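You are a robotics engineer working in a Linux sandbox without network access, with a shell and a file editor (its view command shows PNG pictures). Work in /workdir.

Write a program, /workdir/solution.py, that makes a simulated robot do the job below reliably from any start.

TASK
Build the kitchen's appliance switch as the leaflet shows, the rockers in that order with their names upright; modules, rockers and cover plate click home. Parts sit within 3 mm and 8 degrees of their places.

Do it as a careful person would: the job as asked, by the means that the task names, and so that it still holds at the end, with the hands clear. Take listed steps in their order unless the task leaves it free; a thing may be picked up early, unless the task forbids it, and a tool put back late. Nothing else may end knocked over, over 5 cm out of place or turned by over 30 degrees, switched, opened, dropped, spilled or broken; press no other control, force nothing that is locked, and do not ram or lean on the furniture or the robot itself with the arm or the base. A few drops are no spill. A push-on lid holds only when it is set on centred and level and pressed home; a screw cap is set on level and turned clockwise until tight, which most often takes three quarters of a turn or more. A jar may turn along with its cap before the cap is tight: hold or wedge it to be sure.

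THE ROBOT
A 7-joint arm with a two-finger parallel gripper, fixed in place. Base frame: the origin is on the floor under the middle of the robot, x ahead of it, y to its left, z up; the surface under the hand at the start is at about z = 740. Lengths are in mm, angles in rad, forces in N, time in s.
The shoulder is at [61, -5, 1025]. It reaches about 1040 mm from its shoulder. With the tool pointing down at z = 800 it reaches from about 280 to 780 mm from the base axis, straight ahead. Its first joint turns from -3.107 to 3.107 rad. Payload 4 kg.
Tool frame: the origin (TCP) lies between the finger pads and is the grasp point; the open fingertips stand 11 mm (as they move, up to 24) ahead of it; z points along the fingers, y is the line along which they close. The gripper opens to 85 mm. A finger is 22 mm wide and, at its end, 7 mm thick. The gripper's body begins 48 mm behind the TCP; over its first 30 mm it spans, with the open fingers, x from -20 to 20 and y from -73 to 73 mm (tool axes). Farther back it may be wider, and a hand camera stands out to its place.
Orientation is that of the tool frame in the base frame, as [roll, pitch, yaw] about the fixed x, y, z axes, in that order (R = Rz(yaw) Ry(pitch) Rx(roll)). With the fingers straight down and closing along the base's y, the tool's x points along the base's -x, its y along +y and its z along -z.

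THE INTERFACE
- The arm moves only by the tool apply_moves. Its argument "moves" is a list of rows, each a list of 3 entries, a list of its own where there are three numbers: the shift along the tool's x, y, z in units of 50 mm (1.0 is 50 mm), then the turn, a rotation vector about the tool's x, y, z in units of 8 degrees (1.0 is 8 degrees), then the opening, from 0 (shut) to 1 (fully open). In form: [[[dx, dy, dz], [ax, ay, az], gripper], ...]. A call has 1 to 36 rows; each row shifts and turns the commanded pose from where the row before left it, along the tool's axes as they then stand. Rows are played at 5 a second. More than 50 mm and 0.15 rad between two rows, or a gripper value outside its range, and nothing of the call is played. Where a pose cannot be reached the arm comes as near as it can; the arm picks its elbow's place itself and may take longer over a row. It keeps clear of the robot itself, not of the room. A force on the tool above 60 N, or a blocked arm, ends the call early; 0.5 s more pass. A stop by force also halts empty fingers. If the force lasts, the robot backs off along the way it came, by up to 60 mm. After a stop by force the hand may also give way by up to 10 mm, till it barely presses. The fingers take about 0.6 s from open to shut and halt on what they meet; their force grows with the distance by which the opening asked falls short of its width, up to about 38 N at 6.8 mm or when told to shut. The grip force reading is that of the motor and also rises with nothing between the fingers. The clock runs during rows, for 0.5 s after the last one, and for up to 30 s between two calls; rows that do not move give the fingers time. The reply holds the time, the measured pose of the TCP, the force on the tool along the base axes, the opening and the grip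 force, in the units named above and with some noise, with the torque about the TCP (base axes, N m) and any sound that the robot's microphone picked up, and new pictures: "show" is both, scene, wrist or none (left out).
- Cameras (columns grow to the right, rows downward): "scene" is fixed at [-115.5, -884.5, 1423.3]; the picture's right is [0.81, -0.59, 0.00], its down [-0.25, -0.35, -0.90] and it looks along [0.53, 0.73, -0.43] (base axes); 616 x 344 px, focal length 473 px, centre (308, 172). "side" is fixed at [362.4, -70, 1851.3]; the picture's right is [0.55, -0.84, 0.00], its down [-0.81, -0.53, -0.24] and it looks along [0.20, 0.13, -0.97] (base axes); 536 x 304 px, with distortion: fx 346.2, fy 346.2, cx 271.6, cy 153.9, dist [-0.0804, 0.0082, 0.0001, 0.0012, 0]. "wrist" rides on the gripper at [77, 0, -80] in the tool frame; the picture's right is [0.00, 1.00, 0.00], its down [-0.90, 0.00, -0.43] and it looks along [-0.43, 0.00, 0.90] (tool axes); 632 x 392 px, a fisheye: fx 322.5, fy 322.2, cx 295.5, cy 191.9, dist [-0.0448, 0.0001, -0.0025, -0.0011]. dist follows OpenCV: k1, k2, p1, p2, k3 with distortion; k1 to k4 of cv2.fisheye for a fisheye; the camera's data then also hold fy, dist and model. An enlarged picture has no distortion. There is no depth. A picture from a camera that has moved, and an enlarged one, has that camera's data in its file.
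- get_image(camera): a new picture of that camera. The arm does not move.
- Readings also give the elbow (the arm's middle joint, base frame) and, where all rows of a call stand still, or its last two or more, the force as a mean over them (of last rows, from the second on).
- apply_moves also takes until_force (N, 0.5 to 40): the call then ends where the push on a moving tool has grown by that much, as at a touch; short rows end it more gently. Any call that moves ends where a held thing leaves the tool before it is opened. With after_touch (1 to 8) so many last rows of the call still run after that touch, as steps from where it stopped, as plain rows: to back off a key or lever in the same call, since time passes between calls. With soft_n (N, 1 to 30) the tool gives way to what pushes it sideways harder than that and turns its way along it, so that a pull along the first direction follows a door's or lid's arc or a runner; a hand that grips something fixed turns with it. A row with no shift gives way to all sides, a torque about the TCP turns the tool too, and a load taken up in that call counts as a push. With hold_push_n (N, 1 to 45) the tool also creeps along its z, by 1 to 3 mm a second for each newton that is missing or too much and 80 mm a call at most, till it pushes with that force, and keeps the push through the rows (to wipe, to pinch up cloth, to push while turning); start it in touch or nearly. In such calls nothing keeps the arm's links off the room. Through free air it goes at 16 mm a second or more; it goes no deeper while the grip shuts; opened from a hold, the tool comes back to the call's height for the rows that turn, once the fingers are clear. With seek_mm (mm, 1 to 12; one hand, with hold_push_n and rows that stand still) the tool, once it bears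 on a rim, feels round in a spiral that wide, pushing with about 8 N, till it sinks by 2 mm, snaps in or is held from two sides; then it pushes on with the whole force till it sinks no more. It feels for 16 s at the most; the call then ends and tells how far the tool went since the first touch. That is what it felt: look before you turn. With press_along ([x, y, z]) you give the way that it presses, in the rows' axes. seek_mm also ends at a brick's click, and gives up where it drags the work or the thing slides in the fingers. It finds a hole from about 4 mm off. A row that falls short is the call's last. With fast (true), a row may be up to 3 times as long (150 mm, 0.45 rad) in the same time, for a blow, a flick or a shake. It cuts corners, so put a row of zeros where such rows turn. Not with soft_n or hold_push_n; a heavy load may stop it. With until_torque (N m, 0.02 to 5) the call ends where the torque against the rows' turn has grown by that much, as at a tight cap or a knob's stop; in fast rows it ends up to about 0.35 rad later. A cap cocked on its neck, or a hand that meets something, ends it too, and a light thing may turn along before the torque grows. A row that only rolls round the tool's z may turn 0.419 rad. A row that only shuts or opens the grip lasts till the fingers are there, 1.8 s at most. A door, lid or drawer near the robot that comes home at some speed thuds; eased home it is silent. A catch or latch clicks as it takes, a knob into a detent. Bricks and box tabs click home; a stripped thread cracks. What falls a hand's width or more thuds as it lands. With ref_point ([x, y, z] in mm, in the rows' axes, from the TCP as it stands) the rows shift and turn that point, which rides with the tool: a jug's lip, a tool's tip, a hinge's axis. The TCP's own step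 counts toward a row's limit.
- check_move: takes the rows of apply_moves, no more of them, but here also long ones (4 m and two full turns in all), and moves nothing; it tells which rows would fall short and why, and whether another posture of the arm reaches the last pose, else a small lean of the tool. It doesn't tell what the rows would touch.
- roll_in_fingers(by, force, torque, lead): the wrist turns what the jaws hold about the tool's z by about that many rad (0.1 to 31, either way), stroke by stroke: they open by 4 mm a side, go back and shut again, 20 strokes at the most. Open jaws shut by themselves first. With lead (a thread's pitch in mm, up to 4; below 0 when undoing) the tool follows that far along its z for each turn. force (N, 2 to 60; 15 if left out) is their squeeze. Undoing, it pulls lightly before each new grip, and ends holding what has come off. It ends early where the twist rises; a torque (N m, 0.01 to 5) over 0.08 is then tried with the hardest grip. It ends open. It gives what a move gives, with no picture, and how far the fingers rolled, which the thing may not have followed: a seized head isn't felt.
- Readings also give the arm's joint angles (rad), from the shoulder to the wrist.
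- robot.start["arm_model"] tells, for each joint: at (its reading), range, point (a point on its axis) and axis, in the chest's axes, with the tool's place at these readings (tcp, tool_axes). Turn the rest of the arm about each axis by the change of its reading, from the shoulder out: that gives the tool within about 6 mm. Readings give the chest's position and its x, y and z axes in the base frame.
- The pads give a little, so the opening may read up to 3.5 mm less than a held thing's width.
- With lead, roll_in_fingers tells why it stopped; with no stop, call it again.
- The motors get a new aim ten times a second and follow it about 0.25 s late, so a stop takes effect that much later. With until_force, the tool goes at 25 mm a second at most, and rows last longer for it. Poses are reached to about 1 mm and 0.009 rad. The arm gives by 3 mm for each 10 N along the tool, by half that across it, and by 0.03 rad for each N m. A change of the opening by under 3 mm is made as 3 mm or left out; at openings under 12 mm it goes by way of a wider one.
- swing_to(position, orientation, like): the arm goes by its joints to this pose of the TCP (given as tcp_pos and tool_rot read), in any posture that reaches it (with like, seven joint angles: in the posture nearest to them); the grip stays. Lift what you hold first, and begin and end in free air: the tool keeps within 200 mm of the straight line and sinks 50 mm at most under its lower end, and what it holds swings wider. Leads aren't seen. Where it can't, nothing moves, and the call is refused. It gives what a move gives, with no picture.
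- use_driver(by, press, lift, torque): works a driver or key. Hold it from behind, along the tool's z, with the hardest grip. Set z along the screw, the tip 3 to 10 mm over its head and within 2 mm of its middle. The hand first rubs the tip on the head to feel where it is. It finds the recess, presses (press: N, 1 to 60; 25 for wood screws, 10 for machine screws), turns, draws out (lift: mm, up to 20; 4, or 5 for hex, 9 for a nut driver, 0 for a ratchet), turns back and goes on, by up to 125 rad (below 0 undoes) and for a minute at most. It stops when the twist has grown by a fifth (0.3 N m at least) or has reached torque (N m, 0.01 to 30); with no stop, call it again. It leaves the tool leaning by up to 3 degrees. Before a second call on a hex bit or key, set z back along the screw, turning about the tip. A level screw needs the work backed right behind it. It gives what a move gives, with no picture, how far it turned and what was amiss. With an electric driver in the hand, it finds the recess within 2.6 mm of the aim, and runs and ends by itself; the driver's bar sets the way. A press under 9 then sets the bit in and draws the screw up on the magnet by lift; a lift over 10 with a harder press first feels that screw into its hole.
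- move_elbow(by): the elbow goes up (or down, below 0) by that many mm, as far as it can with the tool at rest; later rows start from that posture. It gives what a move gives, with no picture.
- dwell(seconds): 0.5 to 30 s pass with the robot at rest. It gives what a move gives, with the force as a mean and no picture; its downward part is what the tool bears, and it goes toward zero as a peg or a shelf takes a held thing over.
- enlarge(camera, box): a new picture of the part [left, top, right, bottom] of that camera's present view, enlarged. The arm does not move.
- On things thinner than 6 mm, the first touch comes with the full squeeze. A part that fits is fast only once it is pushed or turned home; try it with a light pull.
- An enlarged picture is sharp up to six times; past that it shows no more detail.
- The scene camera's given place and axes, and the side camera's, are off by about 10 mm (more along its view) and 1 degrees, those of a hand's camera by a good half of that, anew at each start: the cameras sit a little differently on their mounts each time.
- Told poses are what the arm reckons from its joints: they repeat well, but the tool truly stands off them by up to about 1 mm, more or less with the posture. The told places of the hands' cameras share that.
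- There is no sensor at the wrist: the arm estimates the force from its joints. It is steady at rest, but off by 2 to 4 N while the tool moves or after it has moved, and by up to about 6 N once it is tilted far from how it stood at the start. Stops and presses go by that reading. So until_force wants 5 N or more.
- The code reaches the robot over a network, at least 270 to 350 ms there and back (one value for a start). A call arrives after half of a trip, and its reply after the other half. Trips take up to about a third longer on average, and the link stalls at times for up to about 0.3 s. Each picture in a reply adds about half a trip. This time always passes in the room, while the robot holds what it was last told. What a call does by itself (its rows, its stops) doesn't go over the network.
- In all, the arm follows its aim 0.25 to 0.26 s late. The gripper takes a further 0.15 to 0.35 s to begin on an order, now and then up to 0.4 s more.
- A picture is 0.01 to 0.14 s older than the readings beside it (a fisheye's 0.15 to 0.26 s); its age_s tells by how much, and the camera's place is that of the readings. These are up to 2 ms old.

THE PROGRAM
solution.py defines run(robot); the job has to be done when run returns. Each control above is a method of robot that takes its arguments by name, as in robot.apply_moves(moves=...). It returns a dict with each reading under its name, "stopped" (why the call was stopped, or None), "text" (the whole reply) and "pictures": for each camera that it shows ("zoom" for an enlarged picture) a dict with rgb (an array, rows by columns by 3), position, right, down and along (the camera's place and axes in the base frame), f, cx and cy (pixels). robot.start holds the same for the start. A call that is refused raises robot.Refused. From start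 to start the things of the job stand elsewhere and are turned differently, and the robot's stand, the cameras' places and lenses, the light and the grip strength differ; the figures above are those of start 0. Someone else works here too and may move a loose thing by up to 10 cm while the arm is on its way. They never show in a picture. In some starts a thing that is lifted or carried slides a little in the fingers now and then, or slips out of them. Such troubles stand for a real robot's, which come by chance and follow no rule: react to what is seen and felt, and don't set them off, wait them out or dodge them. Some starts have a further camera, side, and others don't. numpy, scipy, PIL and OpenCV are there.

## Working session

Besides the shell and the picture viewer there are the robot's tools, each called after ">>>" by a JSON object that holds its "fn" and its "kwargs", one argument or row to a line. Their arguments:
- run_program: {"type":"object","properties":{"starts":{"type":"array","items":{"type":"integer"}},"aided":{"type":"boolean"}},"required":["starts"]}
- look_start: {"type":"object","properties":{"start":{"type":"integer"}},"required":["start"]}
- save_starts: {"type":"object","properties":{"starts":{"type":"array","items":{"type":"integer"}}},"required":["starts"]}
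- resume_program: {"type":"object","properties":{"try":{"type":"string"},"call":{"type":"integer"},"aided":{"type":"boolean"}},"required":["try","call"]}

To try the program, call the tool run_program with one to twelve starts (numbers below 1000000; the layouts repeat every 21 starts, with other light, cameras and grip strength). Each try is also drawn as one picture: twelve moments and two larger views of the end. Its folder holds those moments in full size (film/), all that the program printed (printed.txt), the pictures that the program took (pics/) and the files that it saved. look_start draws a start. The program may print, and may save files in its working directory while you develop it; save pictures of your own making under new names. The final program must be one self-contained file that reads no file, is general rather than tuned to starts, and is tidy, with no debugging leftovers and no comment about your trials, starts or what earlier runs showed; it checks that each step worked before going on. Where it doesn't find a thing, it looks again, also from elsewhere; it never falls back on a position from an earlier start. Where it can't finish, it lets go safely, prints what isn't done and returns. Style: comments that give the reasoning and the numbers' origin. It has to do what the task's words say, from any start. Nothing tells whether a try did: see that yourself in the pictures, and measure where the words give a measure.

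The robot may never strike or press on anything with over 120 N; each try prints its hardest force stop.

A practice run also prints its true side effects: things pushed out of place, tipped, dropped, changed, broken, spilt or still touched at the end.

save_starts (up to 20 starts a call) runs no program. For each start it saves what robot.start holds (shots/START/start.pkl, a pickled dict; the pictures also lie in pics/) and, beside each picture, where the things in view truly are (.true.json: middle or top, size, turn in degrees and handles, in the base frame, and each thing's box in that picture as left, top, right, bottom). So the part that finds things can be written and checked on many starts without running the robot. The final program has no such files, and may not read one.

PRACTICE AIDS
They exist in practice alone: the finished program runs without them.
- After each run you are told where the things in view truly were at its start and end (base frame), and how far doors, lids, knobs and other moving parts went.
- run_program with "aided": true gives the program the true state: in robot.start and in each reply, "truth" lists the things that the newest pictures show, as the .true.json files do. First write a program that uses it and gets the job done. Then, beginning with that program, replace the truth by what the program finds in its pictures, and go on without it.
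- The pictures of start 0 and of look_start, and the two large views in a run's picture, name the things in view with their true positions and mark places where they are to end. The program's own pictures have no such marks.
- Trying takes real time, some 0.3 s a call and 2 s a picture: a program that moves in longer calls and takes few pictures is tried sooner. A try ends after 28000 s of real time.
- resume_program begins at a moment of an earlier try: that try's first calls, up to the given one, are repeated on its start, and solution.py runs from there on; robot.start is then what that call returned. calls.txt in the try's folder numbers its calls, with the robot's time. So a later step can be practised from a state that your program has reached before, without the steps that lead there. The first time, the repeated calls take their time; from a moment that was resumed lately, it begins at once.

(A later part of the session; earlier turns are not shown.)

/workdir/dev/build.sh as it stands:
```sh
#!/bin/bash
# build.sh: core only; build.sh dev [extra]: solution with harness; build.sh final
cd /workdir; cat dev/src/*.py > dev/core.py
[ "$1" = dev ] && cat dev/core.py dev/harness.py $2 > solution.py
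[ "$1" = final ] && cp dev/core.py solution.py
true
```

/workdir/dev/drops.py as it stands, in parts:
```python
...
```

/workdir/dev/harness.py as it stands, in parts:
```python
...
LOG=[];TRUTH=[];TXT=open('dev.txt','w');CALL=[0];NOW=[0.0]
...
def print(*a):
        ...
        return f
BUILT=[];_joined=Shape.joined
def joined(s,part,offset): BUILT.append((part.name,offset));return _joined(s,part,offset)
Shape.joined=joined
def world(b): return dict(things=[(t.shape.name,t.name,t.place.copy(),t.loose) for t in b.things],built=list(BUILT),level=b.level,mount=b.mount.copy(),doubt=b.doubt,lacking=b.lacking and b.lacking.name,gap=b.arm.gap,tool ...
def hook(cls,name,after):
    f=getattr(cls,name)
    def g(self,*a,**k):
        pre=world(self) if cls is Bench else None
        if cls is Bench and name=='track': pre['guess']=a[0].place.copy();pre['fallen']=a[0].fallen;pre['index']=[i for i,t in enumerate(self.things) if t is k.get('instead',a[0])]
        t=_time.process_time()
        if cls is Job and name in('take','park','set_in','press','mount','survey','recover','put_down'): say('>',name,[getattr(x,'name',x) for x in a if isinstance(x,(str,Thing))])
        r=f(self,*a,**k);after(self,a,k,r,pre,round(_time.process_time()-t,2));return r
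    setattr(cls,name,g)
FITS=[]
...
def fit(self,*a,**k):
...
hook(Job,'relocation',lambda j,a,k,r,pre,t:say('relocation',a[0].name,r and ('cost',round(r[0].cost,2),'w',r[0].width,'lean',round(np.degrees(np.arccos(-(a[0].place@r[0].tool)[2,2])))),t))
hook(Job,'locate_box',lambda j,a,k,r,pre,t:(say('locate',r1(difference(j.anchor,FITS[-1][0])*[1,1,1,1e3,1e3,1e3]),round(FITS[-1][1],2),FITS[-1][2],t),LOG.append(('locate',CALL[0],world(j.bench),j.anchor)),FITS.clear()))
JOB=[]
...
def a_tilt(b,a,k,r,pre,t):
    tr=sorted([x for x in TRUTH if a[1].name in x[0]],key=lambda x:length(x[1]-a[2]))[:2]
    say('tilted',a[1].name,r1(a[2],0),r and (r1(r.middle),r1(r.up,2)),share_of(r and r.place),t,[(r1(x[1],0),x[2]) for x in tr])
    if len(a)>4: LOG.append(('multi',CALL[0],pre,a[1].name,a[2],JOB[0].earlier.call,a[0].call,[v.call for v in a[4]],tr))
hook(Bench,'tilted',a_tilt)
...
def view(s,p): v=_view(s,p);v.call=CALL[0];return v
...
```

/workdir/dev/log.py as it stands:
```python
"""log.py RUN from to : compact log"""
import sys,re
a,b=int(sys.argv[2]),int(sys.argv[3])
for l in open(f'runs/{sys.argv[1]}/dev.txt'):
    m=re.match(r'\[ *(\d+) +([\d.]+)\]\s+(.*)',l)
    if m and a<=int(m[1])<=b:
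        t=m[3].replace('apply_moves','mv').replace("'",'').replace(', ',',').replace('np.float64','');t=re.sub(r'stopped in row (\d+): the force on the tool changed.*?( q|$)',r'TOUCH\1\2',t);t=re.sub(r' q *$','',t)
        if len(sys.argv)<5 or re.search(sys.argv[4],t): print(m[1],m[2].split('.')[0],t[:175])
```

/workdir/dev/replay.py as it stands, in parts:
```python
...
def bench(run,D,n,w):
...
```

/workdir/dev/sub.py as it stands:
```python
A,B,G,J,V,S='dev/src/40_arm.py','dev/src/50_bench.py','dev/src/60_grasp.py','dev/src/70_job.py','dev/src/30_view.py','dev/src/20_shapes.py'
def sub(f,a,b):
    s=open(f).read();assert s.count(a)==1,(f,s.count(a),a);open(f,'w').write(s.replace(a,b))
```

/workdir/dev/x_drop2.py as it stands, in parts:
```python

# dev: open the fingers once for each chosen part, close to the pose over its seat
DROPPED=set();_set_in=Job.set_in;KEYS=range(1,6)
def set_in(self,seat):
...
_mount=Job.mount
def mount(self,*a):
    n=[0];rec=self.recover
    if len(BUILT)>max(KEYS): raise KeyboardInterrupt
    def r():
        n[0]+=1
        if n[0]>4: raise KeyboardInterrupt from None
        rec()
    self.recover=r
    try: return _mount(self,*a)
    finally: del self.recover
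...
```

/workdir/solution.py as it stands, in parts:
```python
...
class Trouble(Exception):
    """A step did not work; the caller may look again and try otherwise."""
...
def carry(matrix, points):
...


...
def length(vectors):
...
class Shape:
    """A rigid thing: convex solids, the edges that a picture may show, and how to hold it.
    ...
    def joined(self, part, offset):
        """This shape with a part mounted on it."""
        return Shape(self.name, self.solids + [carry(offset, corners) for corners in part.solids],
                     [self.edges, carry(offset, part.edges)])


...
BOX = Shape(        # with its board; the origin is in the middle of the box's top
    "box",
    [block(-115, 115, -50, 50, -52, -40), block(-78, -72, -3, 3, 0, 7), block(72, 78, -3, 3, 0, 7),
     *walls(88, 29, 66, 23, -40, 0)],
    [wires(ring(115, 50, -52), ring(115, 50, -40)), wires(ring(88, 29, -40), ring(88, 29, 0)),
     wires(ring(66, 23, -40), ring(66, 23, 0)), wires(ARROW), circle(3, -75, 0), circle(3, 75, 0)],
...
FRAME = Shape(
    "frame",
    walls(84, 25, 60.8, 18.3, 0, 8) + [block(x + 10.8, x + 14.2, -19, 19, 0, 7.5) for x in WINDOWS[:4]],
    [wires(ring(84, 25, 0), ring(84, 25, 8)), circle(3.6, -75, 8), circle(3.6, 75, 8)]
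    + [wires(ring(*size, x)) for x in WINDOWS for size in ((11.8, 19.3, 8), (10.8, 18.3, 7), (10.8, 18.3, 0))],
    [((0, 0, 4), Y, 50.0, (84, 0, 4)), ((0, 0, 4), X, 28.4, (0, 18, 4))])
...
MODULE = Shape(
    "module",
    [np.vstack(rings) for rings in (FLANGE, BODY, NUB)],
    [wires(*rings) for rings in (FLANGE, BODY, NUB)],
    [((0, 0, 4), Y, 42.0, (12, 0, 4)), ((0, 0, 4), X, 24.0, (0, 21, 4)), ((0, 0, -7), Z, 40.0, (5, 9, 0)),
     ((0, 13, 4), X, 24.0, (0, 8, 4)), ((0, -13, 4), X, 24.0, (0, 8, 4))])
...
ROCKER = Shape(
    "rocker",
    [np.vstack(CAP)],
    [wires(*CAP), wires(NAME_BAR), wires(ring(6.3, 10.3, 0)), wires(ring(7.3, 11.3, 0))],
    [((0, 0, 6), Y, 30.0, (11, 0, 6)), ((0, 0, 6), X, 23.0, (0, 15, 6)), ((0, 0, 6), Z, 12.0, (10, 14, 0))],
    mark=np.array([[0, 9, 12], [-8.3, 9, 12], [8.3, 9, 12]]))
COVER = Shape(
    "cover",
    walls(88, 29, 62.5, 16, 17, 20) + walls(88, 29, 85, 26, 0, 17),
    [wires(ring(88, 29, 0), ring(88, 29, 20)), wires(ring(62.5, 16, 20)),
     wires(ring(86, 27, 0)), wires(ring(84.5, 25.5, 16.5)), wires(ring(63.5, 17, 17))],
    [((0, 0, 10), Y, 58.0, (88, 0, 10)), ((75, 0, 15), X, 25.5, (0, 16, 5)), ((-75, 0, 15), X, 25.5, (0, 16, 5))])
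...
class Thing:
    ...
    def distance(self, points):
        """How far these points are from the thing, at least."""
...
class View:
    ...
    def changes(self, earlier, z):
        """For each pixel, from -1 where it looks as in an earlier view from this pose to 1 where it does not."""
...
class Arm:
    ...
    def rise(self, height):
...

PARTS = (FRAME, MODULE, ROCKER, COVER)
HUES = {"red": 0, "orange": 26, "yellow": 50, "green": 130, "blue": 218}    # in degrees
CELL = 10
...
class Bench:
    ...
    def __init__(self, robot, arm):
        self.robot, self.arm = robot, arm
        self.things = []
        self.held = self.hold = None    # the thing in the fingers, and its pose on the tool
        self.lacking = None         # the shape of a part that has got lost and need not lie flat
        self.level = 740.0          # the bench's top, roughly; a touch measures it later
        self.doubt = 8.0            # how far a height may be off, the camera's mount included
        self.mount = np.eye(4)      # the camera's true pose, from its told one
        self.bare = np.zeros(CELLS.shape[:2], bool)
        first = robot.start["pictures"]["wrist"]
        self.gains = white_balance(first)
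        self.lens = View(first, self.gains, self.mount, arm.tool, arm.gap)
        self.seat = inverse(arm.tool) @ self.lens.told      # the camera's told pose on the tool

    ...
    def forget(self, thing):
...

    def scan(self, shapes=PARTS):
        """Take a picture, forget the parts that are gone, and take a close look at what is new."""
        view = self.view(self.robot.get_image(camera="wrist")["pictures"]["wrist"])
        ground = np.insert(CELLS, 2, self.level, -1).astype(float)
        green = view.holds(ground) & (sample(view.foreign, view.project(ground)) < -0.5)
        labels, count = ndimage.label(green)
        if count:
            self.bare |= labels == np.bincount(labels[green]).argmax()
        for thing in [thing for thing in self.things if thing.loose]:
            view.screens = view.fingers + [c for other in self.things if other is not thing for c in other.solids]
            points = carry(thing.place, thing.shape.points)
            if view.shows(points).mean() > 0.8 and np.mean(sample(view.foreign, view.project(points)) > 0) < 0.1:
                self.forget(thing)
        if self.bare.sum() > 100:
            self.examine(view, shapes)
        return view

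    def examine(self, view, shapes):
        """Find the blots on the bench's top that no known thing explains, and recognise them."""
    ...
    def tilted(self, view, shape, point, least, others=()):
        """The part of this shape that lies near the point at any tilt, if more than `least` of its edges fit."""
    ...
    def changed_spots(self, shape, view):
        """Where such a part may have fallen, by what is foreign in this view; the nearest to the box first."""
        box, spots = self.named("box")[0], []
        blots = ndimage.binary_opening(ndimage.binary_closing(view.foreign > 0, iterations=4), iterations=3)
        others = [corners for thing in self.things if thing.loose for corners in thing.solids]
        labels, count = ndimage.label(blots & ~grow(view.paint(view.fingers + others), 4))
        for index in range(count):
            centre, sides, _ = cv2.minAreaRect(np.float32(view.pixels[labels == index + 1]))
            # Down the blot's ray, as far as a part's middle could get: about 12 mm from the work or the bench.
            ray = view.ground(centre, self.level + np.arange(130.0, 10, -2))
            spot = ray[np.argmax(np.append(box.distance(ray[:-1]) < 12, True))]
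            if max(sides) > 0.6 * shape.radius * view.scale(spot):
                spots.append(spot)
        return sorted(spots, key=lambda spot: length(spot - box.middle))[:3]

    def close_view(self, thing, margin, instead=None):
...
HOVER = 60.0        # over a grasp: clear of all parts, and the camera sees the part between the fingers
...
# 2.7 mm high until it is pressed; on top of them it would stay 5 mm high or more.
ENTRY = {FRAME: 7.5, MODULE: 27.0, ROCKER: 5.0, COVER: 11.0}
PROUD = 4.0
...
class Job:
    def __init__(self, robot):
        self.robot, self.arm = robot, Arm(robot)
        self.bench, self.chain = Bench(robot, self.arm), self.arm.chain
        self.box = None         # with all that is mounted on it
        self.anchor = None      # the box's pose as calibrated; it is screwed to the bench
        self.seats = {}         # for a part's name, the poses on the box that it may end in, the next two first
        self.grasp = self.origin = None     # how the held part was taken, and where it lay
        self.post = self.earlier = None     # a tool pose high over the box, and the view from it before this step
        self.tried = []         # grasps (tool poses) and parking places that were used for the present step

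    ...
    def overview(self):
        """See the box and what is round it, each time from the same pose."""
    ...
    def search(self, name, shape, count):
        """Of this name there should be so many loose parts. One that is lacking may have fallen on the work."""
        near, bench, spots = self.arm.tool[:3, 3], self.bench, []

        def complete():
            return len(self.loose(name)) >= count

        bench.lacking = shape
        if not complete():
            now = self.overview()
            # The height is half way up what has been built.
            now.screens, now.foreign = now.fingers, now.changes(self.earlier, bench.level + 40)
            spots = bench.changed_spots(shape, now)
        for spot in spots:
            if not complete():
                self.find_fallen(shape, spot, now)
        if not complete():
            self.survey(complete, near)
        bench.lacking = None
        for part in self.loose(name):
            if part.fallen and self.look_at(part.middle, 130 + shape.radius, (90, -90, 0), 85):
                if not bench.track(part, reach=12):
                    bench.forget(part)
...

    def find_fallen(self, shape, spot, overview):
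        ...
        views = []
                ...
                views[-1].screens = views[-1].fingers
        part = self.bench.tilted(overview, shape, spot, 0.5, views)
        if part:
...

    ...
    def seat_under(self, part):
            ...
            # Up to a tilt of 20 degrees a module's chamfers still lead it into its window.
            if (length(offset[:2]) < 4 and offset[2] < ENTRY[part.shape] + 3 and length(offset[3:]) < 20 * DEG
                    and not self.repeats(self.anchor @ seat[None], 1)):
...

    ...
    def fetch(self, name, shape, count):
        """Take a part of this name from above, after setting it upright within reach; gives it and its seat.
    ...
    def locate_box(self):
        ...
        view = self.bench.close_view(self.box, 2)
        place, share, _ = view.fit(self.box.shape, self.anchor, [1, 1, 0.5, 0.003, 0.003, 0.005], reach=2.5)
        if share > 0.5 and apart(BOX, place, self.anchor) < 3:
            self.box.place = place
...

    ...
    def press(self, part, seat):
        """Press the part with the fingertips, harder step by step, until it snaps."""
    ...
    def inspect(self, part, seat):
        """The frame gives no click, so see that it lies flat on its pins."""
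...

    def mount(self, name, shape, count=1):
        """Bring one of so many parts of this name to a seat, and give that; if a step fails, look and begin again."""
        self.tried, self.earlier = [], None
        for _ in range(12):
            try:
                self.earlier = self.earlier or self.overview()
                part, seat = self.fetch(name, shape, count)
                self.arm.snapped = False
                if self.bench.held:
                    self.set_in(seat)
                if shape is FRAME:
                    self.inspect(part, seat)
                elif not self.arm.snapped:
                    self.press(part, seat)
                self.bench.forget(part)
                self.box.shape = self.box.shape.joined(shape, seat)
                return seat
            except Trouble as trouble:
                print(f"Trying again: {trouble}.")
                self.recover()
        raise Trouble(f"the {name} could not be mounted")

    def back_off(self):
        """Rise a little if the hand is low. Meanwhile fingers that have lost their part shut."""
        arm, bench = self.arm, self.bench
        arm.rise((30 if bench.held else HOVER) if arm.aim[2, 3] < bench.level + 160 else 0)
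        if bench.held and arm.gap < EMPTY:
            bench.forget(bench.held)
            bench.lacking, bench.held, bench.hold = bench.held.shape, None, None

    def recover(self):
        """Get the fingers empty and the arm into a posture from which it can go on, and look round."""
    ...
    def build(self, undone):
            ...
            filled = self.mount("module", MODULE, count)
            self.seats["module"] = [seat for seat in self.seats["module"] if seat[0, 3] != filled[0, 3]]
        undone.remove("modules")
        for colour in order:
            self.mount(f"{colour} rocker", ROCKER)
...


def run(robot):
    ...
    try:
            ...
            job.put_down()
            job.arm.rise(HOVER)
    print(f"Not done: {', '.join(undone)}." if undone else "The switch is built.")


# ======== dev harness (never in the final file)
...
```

View /workdir/dev/a.png

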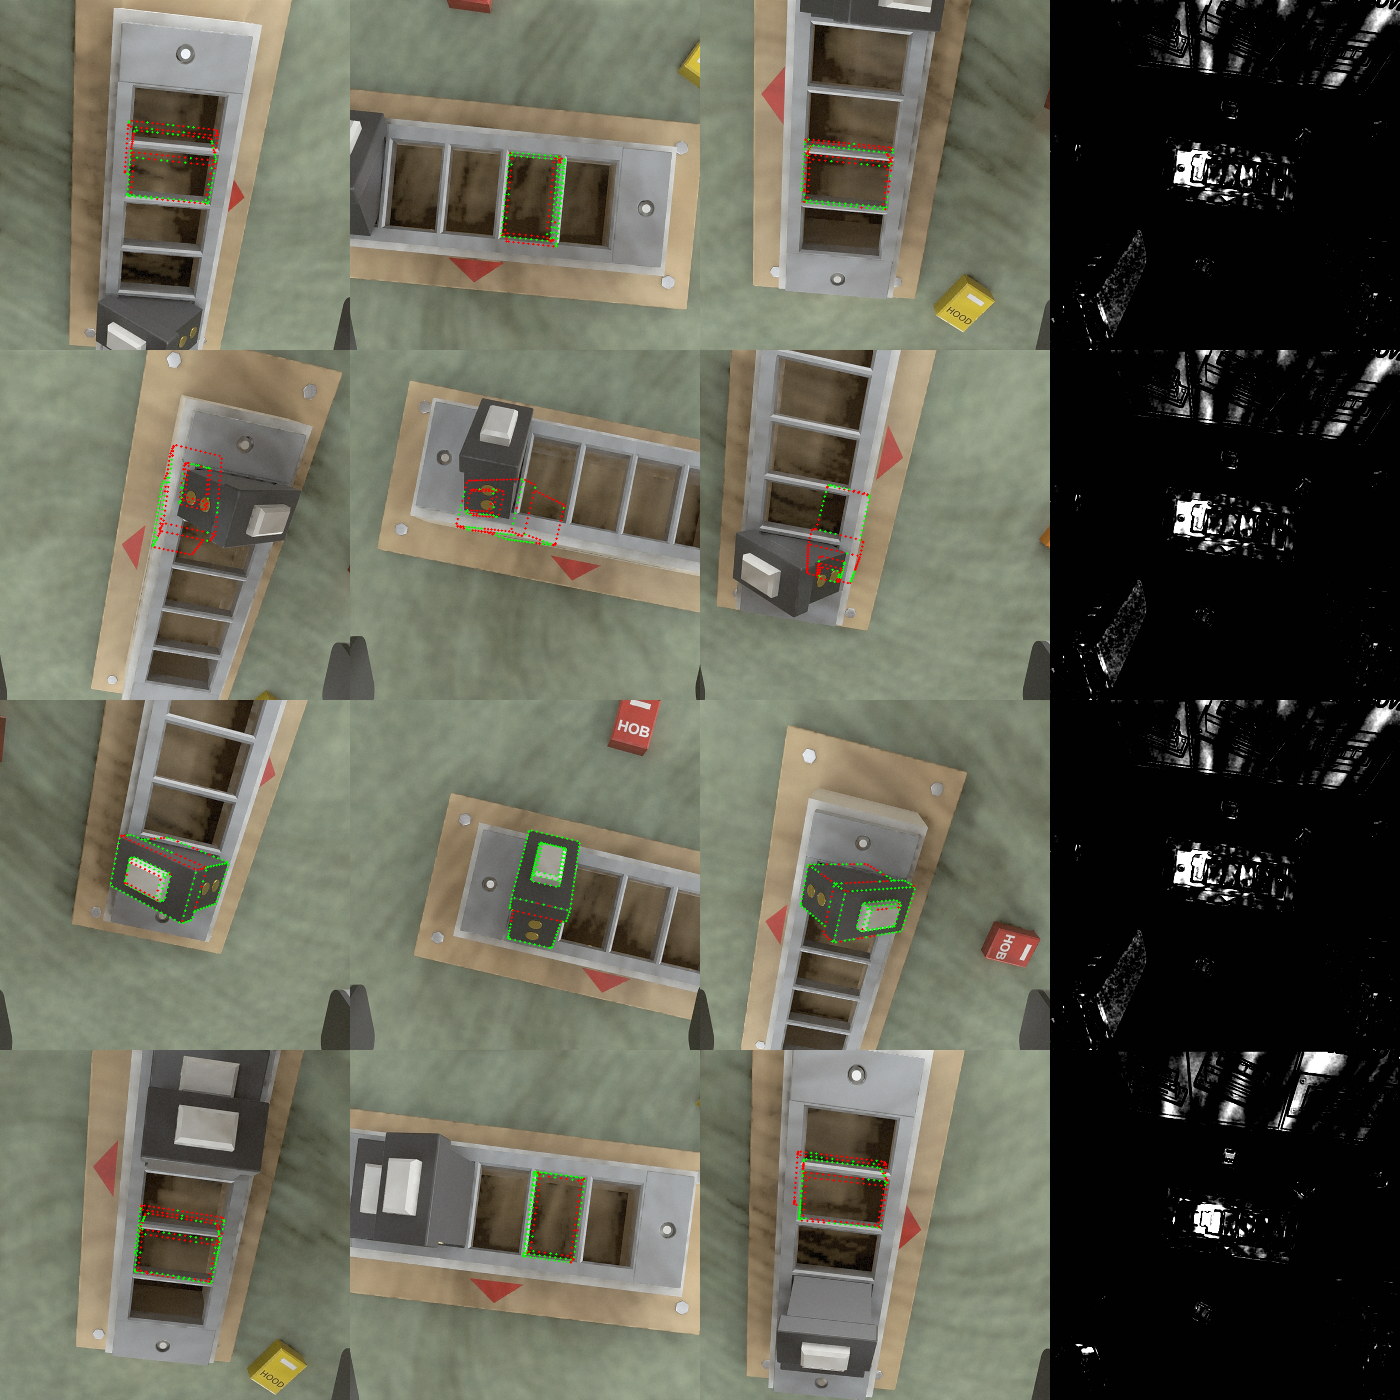

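```bash
cd /workdir; cat > /tmp/e.py <<'E'
import sys,re;sys.path.insert(0,'dev')
from sub import *
sub(B,'''by what is foreign in this view; the nearest to the box first."""''','''by what is foreign in this view; big blots near the box first."""''')
sub(B,'''                spots.append(spot)
        return sorted(spots, key=lambda spot: length(spot - box.middle))[:3]
''','''                spots.append((np.sum(labels == index + 1) / (30 + box.distance(spot[None])[0]), spot))
        return [spot for _, spot in sorted(spots, key=lambda entry: -entry[0])[:3]]
''')
sub(J,"self.bench.tilted(overview, shape, spot, 0.5, views)","self.bench.tilted(overview, shape, spot, 0.56, views)")
sub(S,'''                     [self.edges, carry(offset, part.edges)])''','''                     [self.edges, carry(offset, part.edges)], self.grips)''')
sub(J,"ENTRY = {FRAME: 7.5, MODULE: 27.0, ROCKER: 5.0, COVER: 11.0}",'ENTRY = {"frame": 7.5, "module": 27.0, "rocker": 5.0, "cover": 11.0}')
s=open(J).read().replace("ENTRY[part.shape]","ENTRY[part.shape.name]");open(J,'w').write(s)
sub(B,'''PARTS = (FRAME, MODULE, ROCKER, COVER)
''','')
sub(B,'''        self.things = []
''','''        self.things = []
        self.parts = [FRAME, MODULE, ROCKER, COVER]     # the shapes that may lie about
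''')
sub(B,"    def scan(self, shapes=PARTS):","    def scan(self, shapes=None):")
sub(B,"            self.examine(view, shapes)","            self.examine(view, self.parts if shapes is None else shapes)")
sub(J,'''        self.anchor = None      #''','''        self.work = None        # the shape of the frame with all that is mounted on it
        self.anchor = None      #''')
sub(J,'''        self.post = self.earlier = None     # a tool pose high over the box, and the view from it before this step
''','''        self.post = None        # a tool pose high over the box
        self.earlier = {}       # for a part's name, the view from there before it was fetched
''')
sub(J,"now.changes(self.earlier, bench.level + 40)","now.changes(self.earlier[name], bench.level + 40)")
sub(J,'''        place, share, _ = view.fit(self.box.shape, self.anchor, [1, 1, 0.5, 0.003, 0.003, 0.005], reach=2.5)
''','''        (place, share, _), (_, bare, _) = (view.fit(shape, self.anchor, [1, 1, 0.5, 0.003, 0.003, 0.005], reach=2.5)
                                           for shape in (self.box.shape, BOX))
        # With the work on it, the box fits better than a bare one; with the work gone, about half as well.
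        if share < 0.8 * bare:
            self.box.shape = BOX
            raise Trouble("the frame has come off the box")
''')
s=open(J).read()
i=s.index("    def mount(self");k=s.index("    def back_off(")
s=s[:i]+'''    def mount(self, name, shape, count=1):
        """Bring one of so many parts of this name to a seat, and give that; if a step fails, look and begin again."""
        self.tried = []
        for _ in range(12):
            if self.box.shape is BOX and name != "frame":
                # Until the cover is on, only its weight keeps the frame on the pins. Put it back as it is.
                self.bench.parts[0], self.seats["frame"] = self.work, [np.eye(4)]
                self.mount("frame", self.work)
            try:
                self.earlier[name] = self.earlier.get(name) or self.overview()
                part, seat = self.fetch(name, shape, count)
                self.arm.snapped = False
                if self.bench.held:
                    self.set_in(seat)
                if name == "frame":
                    self.inspect(part, seat)
                elif not self.arm.snapped:
                    self.press(part, seat)
                self.bench.forget(part)
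                self.work = shape if name == "frame" else self.work.joined(shape, seat)
                self.box.shape = BOX.joined(self.work, np.eye(4))
                return seat
            except Trouble as trouble:
                print(f"Trying again: {trouble}.")
                self.recover()
        raise Trouble(f"the {name} could not be mounted")

'''+s[k:]
open(J,'w').write(s)
sub(J,'''if seat[0, 3] != filled[0, 3]]
''','''if seat[0, 3] != filled[0, 3]]
            del self.earlier["module"]
''')
sub(J,'''            job.arm.rise(HOVER)
''','''            job.arm.rise(HOVER)
        if job.work and job.box.shape is BOX:
            undone.insert(0, "frame")
''')
H='dev/harness.py'
sub(H,'''BUILT=[];_joined=Shape.joined
def joined(s,part,offset): BUILT.append((part.name,offset));return _joined(s,part,offset)
''','''BUILT=[];_joined=Shape.joined
def joined(s,part,offset):
    if s is not BOX or not BUILT: BUILT.append((part.name,offset))
    return _joined(s,part,offset)
''')
sub(H,"JOB[0].earlier.call","JOB[0].earlier[NAME[0]].call")
sub(H,"        t=_time.process_time()\n","        t=_time.process_time()\n        if name=='mount': NAME[0]=a[0]\n")
sub(H,"LOG=[];","NAME=[0];LOG=[];")
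sub(H,"FITS[-1][0])*[1,1,1,1e3,1e3,1e3]),round(FITS[-1][1],2),FITS[-1][2],t)","FITS[-2][0])*[1,1,1,1e3,1e3,1e3]),round(FITS[-2][1],2),round(FITS[-1][1],2),t)")
E
python /tmp/e.py; sed -i 's/KEYS=range(1,6)/KEYS=[0,6,7,8,9,10,11]/' dev/x_drop2.py; dev/build.sh dev dev/x_drop2.py; python -c "import ast;ast.parse(open('solution.py').read())"; grep -n "PARTS\|is FRAME" dev/src/*.py
```

```text
dev/src/30_view.py:201:        return self.marked(shape, place) / 2 - 0.2 * (shape is FRAME and place[2, 2] < 0)
dev/src/50_bench.py:257:        if shape is FRAME and lying:
```

>>> {"fn": "run_program", "kwargs": {
  "starts": [240,241,242,243],
  "aided": true
}}

```text
start 240: the program ran to its end; ended at 1742 s after 822 calls; force stops 0; side effects: none; picture: runs/033_start240/film.png
truly, at the start (base frame, mm): grid frame middle [431.0, 471.0, 744.0], turned 36.0 degrees; switch module middle [706.0, 594.0, 752.0], turned 108.0 degrees; switch module middle [599.0, 402.0, 752.0], turned 75.0 degrees; switch module middle [658.0, 292.0, 752.0], turned -25.0 degrees; switch module middle [332.0, 211.0, 752.0], turned -76.0 degrees; switch module middle [606.0, 503.0, 752.0], turned -101.0 degrees; red hob rocker middle [706.0, -10.0, 746.0], turned 155.0 degrees; orange oven rocker middle [558.0, -92.0, 746.0], turned 140.0 degrees; blue fridge rocker middle [690.0, -207.0, 746.0], turned -106.0 degrees; green washer rocker middle [467.0, 63.0, 746.0], turned -29.0 degrees; yellow hood rocker middle [732.0, 141.0, 746.0], turned -149.0 degrees; steel cover plate middle [628.0, -233.0, 750.0], turned 90.0 degrees; appliance switch leaflet middle [880.0, 111.0, 873.0], turned -92.0 degrees
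truly, at the end (base frame, mm): grid frame middle [600.0, 130.0, 796.0], turned -90.0 degrees; switch module middle [600.0, 80.0, 794.0], turned 90.0 degrees; switch module middle [600.0, 155.0, 794.0], turned 90.0 degrees; switch module middle [600.0, 180.0, 794.0], turned -90.0 degrees; switch module middle [600.0, 130.0, 794.0], turned -90.0 degrees; switch module middle [600.0, 105.0, 794.0], turned -90.0 degrees; red hob rocker middle [600.0, 180.0, 815.0], turned -90.0 degrees; orange oven rocker middle [600.0, 155.0, 815.0], turned -90.0 degrees; blue fridge rocker middle [600.0, 130.0, 815.0], turned -91.0 degrees; green washer rocker middle [600.0, 105.0, 815.0], turned -90.0 degrees; yellow hood rocker middle [600.0, 80.0, 815.0], turned -90.0 degrees; steel cover plate middle [600.0, 130.0, 802.0], turned 90.0 degrees; appliance switch leaflet middle [880.0, 111.0, 873.0], turned -92.0 degrees
[67 152s] Trying again: test drop.
[75 179s] Trying again: no frame can be found.
[361 730s] Trying again: test drop.
[436 887s] Trying again: test drop.
[507 1012s] Trying again: test drop.
[524 1060s] Trying again: the blue rocker is no longer where it was.
[575 1218s] Trying again: something that cannot be made out lies on the work.
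[612 1312s] Trying again: test drop.
[745 1554s] Trying again: test drop.
[780 1638s] Trying again: test drop.
[797 1703s] Trying again: the cover did not click home.
[822 1741s] The switch is built.
calls 822 t 1741.1 cpu 336

start 241: the program ran to its end; ended at 1373 s after 690 calls; force stops 0; side effects: none; picture: runs/033_start241/film.png
truly, at the start (base frame, mm): grid frame middle [488.0, 97.0, 744.0], turned 26.0 degrees; switch module middle [681.0, 150.0, 752.0], turned 12.0 degrees; switch module middle [753.0, 189.0, 752.0], turned -72.0 degrees; switch module middle [682.0, 271.0, 752.0], turned 114.0 degrees; switch module middle [812.0, 323.0, 752.0], turned 48.0 degrees; switch module middle [770.0, 92.0, 752.0], turned -66.0 degrees; red hob rocker middle [616.0, -189.0, 746.0], turned -137.0 degrees; orange oven rocker middle [724.0, -205.0, 746.0], turned -105.0 degrees; blue fridge rocker middle [739.0, -131.0, 746.0], turned 153.0 degrees; green washer rocker middle [488.0, -65.0, 746.0], turned -56.0 degrees; yellow hood rocker middle [370.0, -168.0, 746.0], turned 141.0 degrees; steel cover plate middle [786.0, -382.0, 750.0], turned -171.0 degrees
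truly, at the end (base frame, mm): grid frame middle [650.0, -21.0, 796.0], turned 90.0 degrees; switch module middle [650.0, 4.0, 794.0], turned -90.0 degrees; switch module middle [650.0, -21.0, 794.0], turned -90.0 degrees; switch module middle [650.0, -46.0, 794.0], turned 90.0 degrees; switch module middle [650.0, -71.0, 794.0], turned 90.0 degrees; switch module middle [650.0, 29.0, 794.0], turned -90.0 degrees; red hob rocker middle [650.0, 29.0, 815.0], turned -90.0 degrees; orange oven rocker middle [650.0, 4.0, 815.0], turned -90.0 degrees; blue fridge rocker middle [650.0, -21.0, 815.0], turned -90.0 degrees; green washer rocker middle [650.0, -46.0, 815.0], turned -91.0 degrees; yellow hood rocker middle [650.0, -71.0, 815.0], turned -90.0 degrees; steel cover plate middle [650.0, -20.0, 802.0], turned -90.0 degrees; appliance switch leaflet middle [935.0, 1.0, 873.0], turned -87.0 degrees
[64 148s] Trying again: test drop.
[353 674s] Trying again: test drop.
[474 889s] Trying again: test drop.
[509 977s] Trying again: test drop.
[545 1065s] Trying again: test drop.
[584 1138s] Trying again: test drop.
[655 1280s] Trying again: test drop.
[690 1372s] The switch is built.
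calls 690 t 1372.1 cpu 241

start 242: the program ran to its end; ended at 1584 s after 766 calls; force stops 0; side effects: gs fridge is still touched; picture: runs/033_start242/film.png
truly, at the start (base frame, mm): grid frame middle [483.0, 512.0, 744.0], turned -104.0 degrees; switch module middle [524.0, 349.0, 752.0], turned -48.0 degrees; switch module middle [472.0, 115.0, 752.0], turned 79.0 degrees; switch module middle [539.0, 188.0, 752.0], turned 1.0 degrees; switch module middle [700.0, 453.0, 752.0], turned 128.0 degrees; switch module middle [750.0, 560.0, 752.0], turned 159.0 degrees; red hob rocker middle [701.0, -89.0, 746.0], turned 88.0 degrees; orange oven rocker middle [415.0, -30.0, 746.0], turned 118.0 degrees; blue fridge rocker middle [790.0, -257.0, 746.0], turned -155.0 degrees; green washer rocker middle [534.0, 71.0, 746.0], turned -20.0 degrees; yellow hood rocker middle [639.0, -83.0, 746.0], turned 171.0 degrees; steel cover plate middle [585.0, -266.0, 750.0], turned 9.0 degrees
truly, at the end (base frame, mm): grid frame middle [650.0, 129.0, 796.0], turned -90.0 degrees; switch module middle [650.0, 129.0, 794.0], turned -90.0 degrees; switch module middle [650.0, 179.0, 794.0], turned 90.0 degrees; switch module middle [650.0, 154.0, 794.0], turned -90.0 degrees; switch module middle [650.0, 104.0, 794.0], turned 90.0 degrees; switch module middle [650.0, 79.0, 794.0], turned 90.0 degrees; red hob rocker middle [650.0, 179.0, 815.0], turned -90.0 degrees; orange oven rocker middle [650.0, 154.0, 815.0], turned -91.0 degrees; blue fridge rocker middle [616.0, 123.0, 903.0], turned -167.0 degrees; green washer rocker middle [650.0, 104.0, 815.0], turned -90.0 degrees; yellow hood rocker middle [650.0, 79.0, 815.0], turned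 -90.0 degrees; steel cover plate middle [650.0, 130.0, 802.0], turned 90.0 degrees; appliance switch leaflet middle [899.0, 73.0, 873.0], turned -89.0 degrees
[63 146s] Trying again: test drop.
[80 200s] Trying again: the frame does not lie on its pins.
[114 249s] Trying again: the arm did not get there (stopped in row 4: the held thing left the tool; the commanded pose is now the measured one).
[343 679s] Trying again: the arm did not get there (stopped in row 4: the held thing left the tool; the commanded pose is now the measured one).
[370 727s] Trying again: the arm did not get there (stopped in row 6: the held thing left the tool; the commanded pose is now the measured one).
[444 901s] Trying again: test drop.
[484 974s] Trying again: test drop.
[536 1089s] Trying again: test drop.
[640 1284s] Trying again: test drop.
[709 1427s] Trying again: test drop.
[744 1514s] Trying again: test drop.
[766 1584s] Not done: blue rocker.
calls 766 t 1583.6 cpu 292

start 243: the program ran to its end; ended at 1392 s after 663 calls; force stops 0; side effects: none; picture: runs/033_start243/film.png
truly, at the start (base frame, mm): grid frame middle [512.0, 320.0, 744.0], turned -49.0 degrees; switch module middle [633.0, 546.0, 752.0], turned -43.0 degrees; switch module middle [807.0, 568.0, 752.0], turned -110.0 degrees; switch module middle [478.0, 536.0, 752.0], turned 126.0 degrees; switch module middle [769.0, 134.0, 752.0], turned -65.0 degrees; switch module middle [724.0, 321.0, 752.0], turned -3.0 degrees; red hob rocker middle [540.0, 84.0, 746.0], turned -41.0 degrees; orange oven rocker middle [664.0, 311.0, 746.0], turned 65.0 degrees; blue fridge rocker middle [786.0, 1.0, 746.0], turned -59.0 degrees; green washer rocker middle [610.0, -141.0, 746.0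], turned -176.0 degrees; yellow hood rocker middle [650.0, -84.0, 746.0], turned 92.0 degrees; steel cover plate middle [801.0, -166.0, 750.0], turned 150.0 degrees
truly, at the end (base frame, mm): grid frame middle [651.0, 130.0, 796.0], turned -90.0 degrees; switch module middle [651.0, 130.0, 794.0], turned -90.0 degrees; switch module middle [651.0, 80.0, 794.0], turned -90.0 degrees; switch module middle [651.0, 105.0, 794.0], turned 90.0 degrees; switch module middle [651.0, 180.0, 794.0], turned -90.0 degrees; switch module middle [651.0, 155.0, 794.0], turned -90.0 degrees; red hob rocker middle [651.0, 180.0, 815.0], turned -89.0 degrees; orange oven rocker middle [651.0, 155.0, 815.0], turned -90.0 degrees; blue fridge rocker middle [651.0, 130.0, 815.0], turned -90.0 degrees; green washer rocker middle [651.0, 105.0, 815.0], turned -90.0 degrees; yellow hood rocker middle [651.0, 80.0, 815.0], turned -90.0 degrees; steel cover plate middle [650.0, 130.0, 802.0], turned -90.0 degrees; appliance switch leaflet middle [942.0, 145.0, 873.0], turned -90.0 degrees
[62 146s] Trying again: test drop.
[370 731s] Trying again: test drop.
[406 819s] Trying again: test drop.
[474 957s] Trying again: test drop.
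[509 1042s] Trying again: test drop.
[562 1163s] Trying again: test drop.
[642 1323s] Trying again: test drop.
[663 1391s] The switch is built.
calls 663 t 1391.0 cpu 259
```

```bash
cd /workdir; python dev/drops.py 033 1 | cut -c1-420; python dev/log.py 033_start242 536 612 'tilt|PRINT|> |TOUCH|snap|reloc|track' | cut -c1-150 | head -50
```

```text
033_start240 
  67 D 70 tilt([542.5,127.5,768.6],[-0.15,0.96,0.25])0.888.92[([572,126,796],0)] 75 notrack 75 !no frame can be found. 86 tilt([571.3,125.8,796.5],[0.01,-0.01,1])0.7432.92[([572,126,796],0)] T S OK 
  361 D 364 tiltNone0.756.75[([485,210,748],176),([467,63,746],0)] T T T S P OK 
  436 D T T S P OK 
  507 D 519 tilt([593.4,129.3,816.5],[-0.02,-0.05,1])0.5721.28[([600,129,816],0),([601,155,815],0)] T 524 !blue rocker is no longer where it was. 536 tiltNone0.4721.21[([600,129,816],0),([601,155,815],0)] 543 tiltNone0.4520.64[([600,129,816],0),([601,155,815],0)] 543 tiltNone0.714.71[([732,141,746],0),([601,180,815],0)] 575 !something that cannot be made out lies o 587 tilt([600,129.1,816.6],[0.01,0.01,1])0.721.95[([
  612 D T 642 notrack T T T T T S P OK 
  745 D 757 tilt([600,80.1,816.6],[0.01,0.01,1])0.7720.85[([600,80,816],0),([601,105,815],0)] P OK 
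  780 D 791 tilt([596.6,130.4,810.1],[0,0.27,0.96])0.8729.86[([597,130,810],16)] P 797 !cover did not click home. T S P 822 !The switch is built.
033_start241 
  64 D 67 tilt([723.5,-37.5,750.7],[-0.01,-0.23,0.97])0.669.41[([723,-37,751],13)] T T S OK 
  353 D 356 tilt([803.4,92.1,747.5],[0.01,0.01,-1])0.767.3[([803,93,746],180),([755,-146,746],0)] T T T T T T S P OK 
  474 D 486 tilt([649.6,3.7,817.2],[0.01,0,1])0.7420.33[([650,4,816],0),([650,30,815],0)] P OK 
  509 D 521 tilt([650,-21.4,817.4],[0,0,1])0.7520.75[([650,-21,816],0),([650,5,815],0)] P OK 
  545 D T S P OK 
  584 D 596 tilt([530.8,-265.3,747],[0,-0.02,1])0.7119.2[([532,-265,746],0),([650,-46,815],0)] T S P OK 
  655 D 666 tilt([645.6,-14.9,813.4],[-0.05,-0.24,0.97])0.830.14[([646,-14,813],14)] T S P 690 !The switch is built.
033_start242 
  63 D 74 tilt([653.6,129.9,800.4],[0.05,0,1])0.731.71[([654,130,800],3)] 80 !frame does not lie on its pins. T S OK 
  444 D T S P OK 
  484 D 496 tilt([649.6,153.9,818],[0.02,0.01,1])0.7820.55[([650,154,816],0),([650,180,815],0)] P OK 
  536 D T T T T T S P OK 
  640 D 652 tilt([657.8,59.7,812.1],[-0.54,0.01,0.84])0.7121.46[([658,60,811],32),([650,130,815],0)] T T S P OK 
  709 D 721 tilt([650,79.8,817.4],[0.01,0.01,1])0.7820.49[([650,80,816],0),([650,105,815],0)] P OK 
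  744 D 755 tilt([650.3,129.7,804.9],[0,-0.02,1])0.9327.94[([650,130,804],0)] P 766 !Not done: blue rocker.
033_start243 
  62 D 65 tilt([722.7,143.4,750.7],[0,-0.26,0.97])0.719.3[([724,143,750],14)] T T S OK 
  370 D 382 tilt([649.7,180.3,816.4],[-0.01,0.02,1])0.6619.42[([650,180,816],0),([664,311,746],0)] P OK 
  406 D 418 tilt([650.1,150.7,817.8],[-0.26,0,0.97])0.7119.9[([651,151,818],15),([651,180,815],0)] T S P OK 
  474 D 486 tilt([650,130.1,817.2],[0.01,0.02,1])0.7420.65[([651,130,816],0),([650,155,815],0)] P OK 
  509 D 521 tilt([649.4,98.5,817.5],[-0.26,-0,0.97])0.7221.83[([650,99,818],15),([651,130,815],0)] T S P OK 
  562 D 574 tilt([652.4,65,814.7],[-0.28,-0.46,0.84])0.7721.6[([653,65,814],33),([651,105,815],0)] T T S P OK 
  642 D 653 tilt([649.3,130.2,804.6],[-0,-0,1])0.9128.12[([650,130,804],0)] P 663 !The switch is built.
536 1089 PRINT Trying again: test drop.
536 1089 > recover []
539 1090 recognise [module,rocker] [574.0,201.0] -> blue rocker [574.6,201.1,753.9,-179.7,-0.1,101.5] 0.8 3.23
539 1090 scan 5 -> 6 3.43
539 1090 relocation blue rocker (cost,(0.54),w,23.0,lean,0) 2.6
539 1090 > take [blue rocker]
541 1100 scan 6 -> 6 0.18
542 1100 track blue rocker True moved [0.13,0.03,0.2] [-0.1,0.0,0.0] 0.82 0.46
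546 1109 > park []
547 1109 track blue rocker True moved [0.09,0.69,0.18] [-0.5,-0.2,-0.1] 0.78 0.4
549 1112 track blue rocker True moved [0.64,-0.57,0.29] [-0.2,-0.4,-0.2] 0.75 0.4
554 1120 track blue rocker True moved [1.84,-0.59,-1.32] [0.0,0.1,0.1] 0.83 0.43
554 1120 relocation blue rocker (cost,(1.1),w,30.0,lean,45) 0.67
554 1120 > take [blue rocker]
557 1128 scan 6 -> 6 0.18
558 1128 track blue rocker True moved [0.23,-0.13,0.29] [-0.1,-0.6,0.3] 0.8 0.4
562 1138 > park []
563 1138 track blue rocker True moved [-0.62,1.42,0.81] [-0.1,-13.6,-0.6] 0.84 0.38
565 1140 track blue rocker True moved [0.29,-0.13,-0.08] [-0.2,0.2,-0.2] 0.85 0.42
567 1144 mv 5 {until_force: 6} tcp [509.0,290.9,772.2] F [-0.5,1.2,-0.1] gap 30.0 36.9  TOUCH5
570 1147 track blue rocker True moved [1.79,-1.3,-0.29] [-0.0,0.2,-0.5] 0.89 0.42
570 1147 relocation blue rocker (cost,(1.1),w,30.0,lean,45) 1.72
570 1147 > take [blue rocker]
572 1156 scan 6 -> 6 0.17
573 1156 track blue rocker True moved [0.19,-0.13,0.42] [0.1,0.2,-0.1] 0.79 0.39
577 1165 > park []
578 1165 track blue rocker True moved [-1.5,0.8,1.79] [0.1,8.9,0.3] 0.91 0.37
581 1175 track blue rocker True moved [2.61,0.17,-1.63] [0.0,-8.3,-0.6] 0.81 0.36
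583 1179 mv 5 {until_force: 6} tcp [517.6,220.1,765.7] F [1.3,0.5,0.4] gap 30.0 36.6  TOUCH5
586 1182 track blue rocker True moved [0.4,0.89,0.43] [-0.3,0.1,0.1] 0.85 0.39
586 1182 relocation blue rocker (cost,(1.26),w,30.0,lean,35) 0.32
586 1182 > take [blue rocker]
589 1189 scan 6 -> 6 0.17
590 1189 track blue rocker True moved [0.57,-0.19,1.0] [0.1,0.2,-0.0] 0.91 0.4
594 1197 > park []
595 1197 track blue rocker True moved [-0.36,0.11,0.62] [-0.2,-0.2,-0.2] 0.88 0.39
598 1205 track blue rocker True moved [-0.24,-0.31,-0.04] [-0.1,0.2,-0.0] 0.88 0.4
604 1213 recognise [rocker] [520.0,240.0] -> blue rocker [519.6,239.8,740.4,-0.0,-0.1,99.7] 0.97 1.42
604 1213 scan 5 -> 6 1.6
604 1213 > take [blue rocker]
606 1218 scan 6 -> 6 0.19
607 1218 track blue rocker True moved [0.29,0.11,0.74] [-0.0,0.0,0.0] 0.96 0.43
611 1227 > set_in []
```

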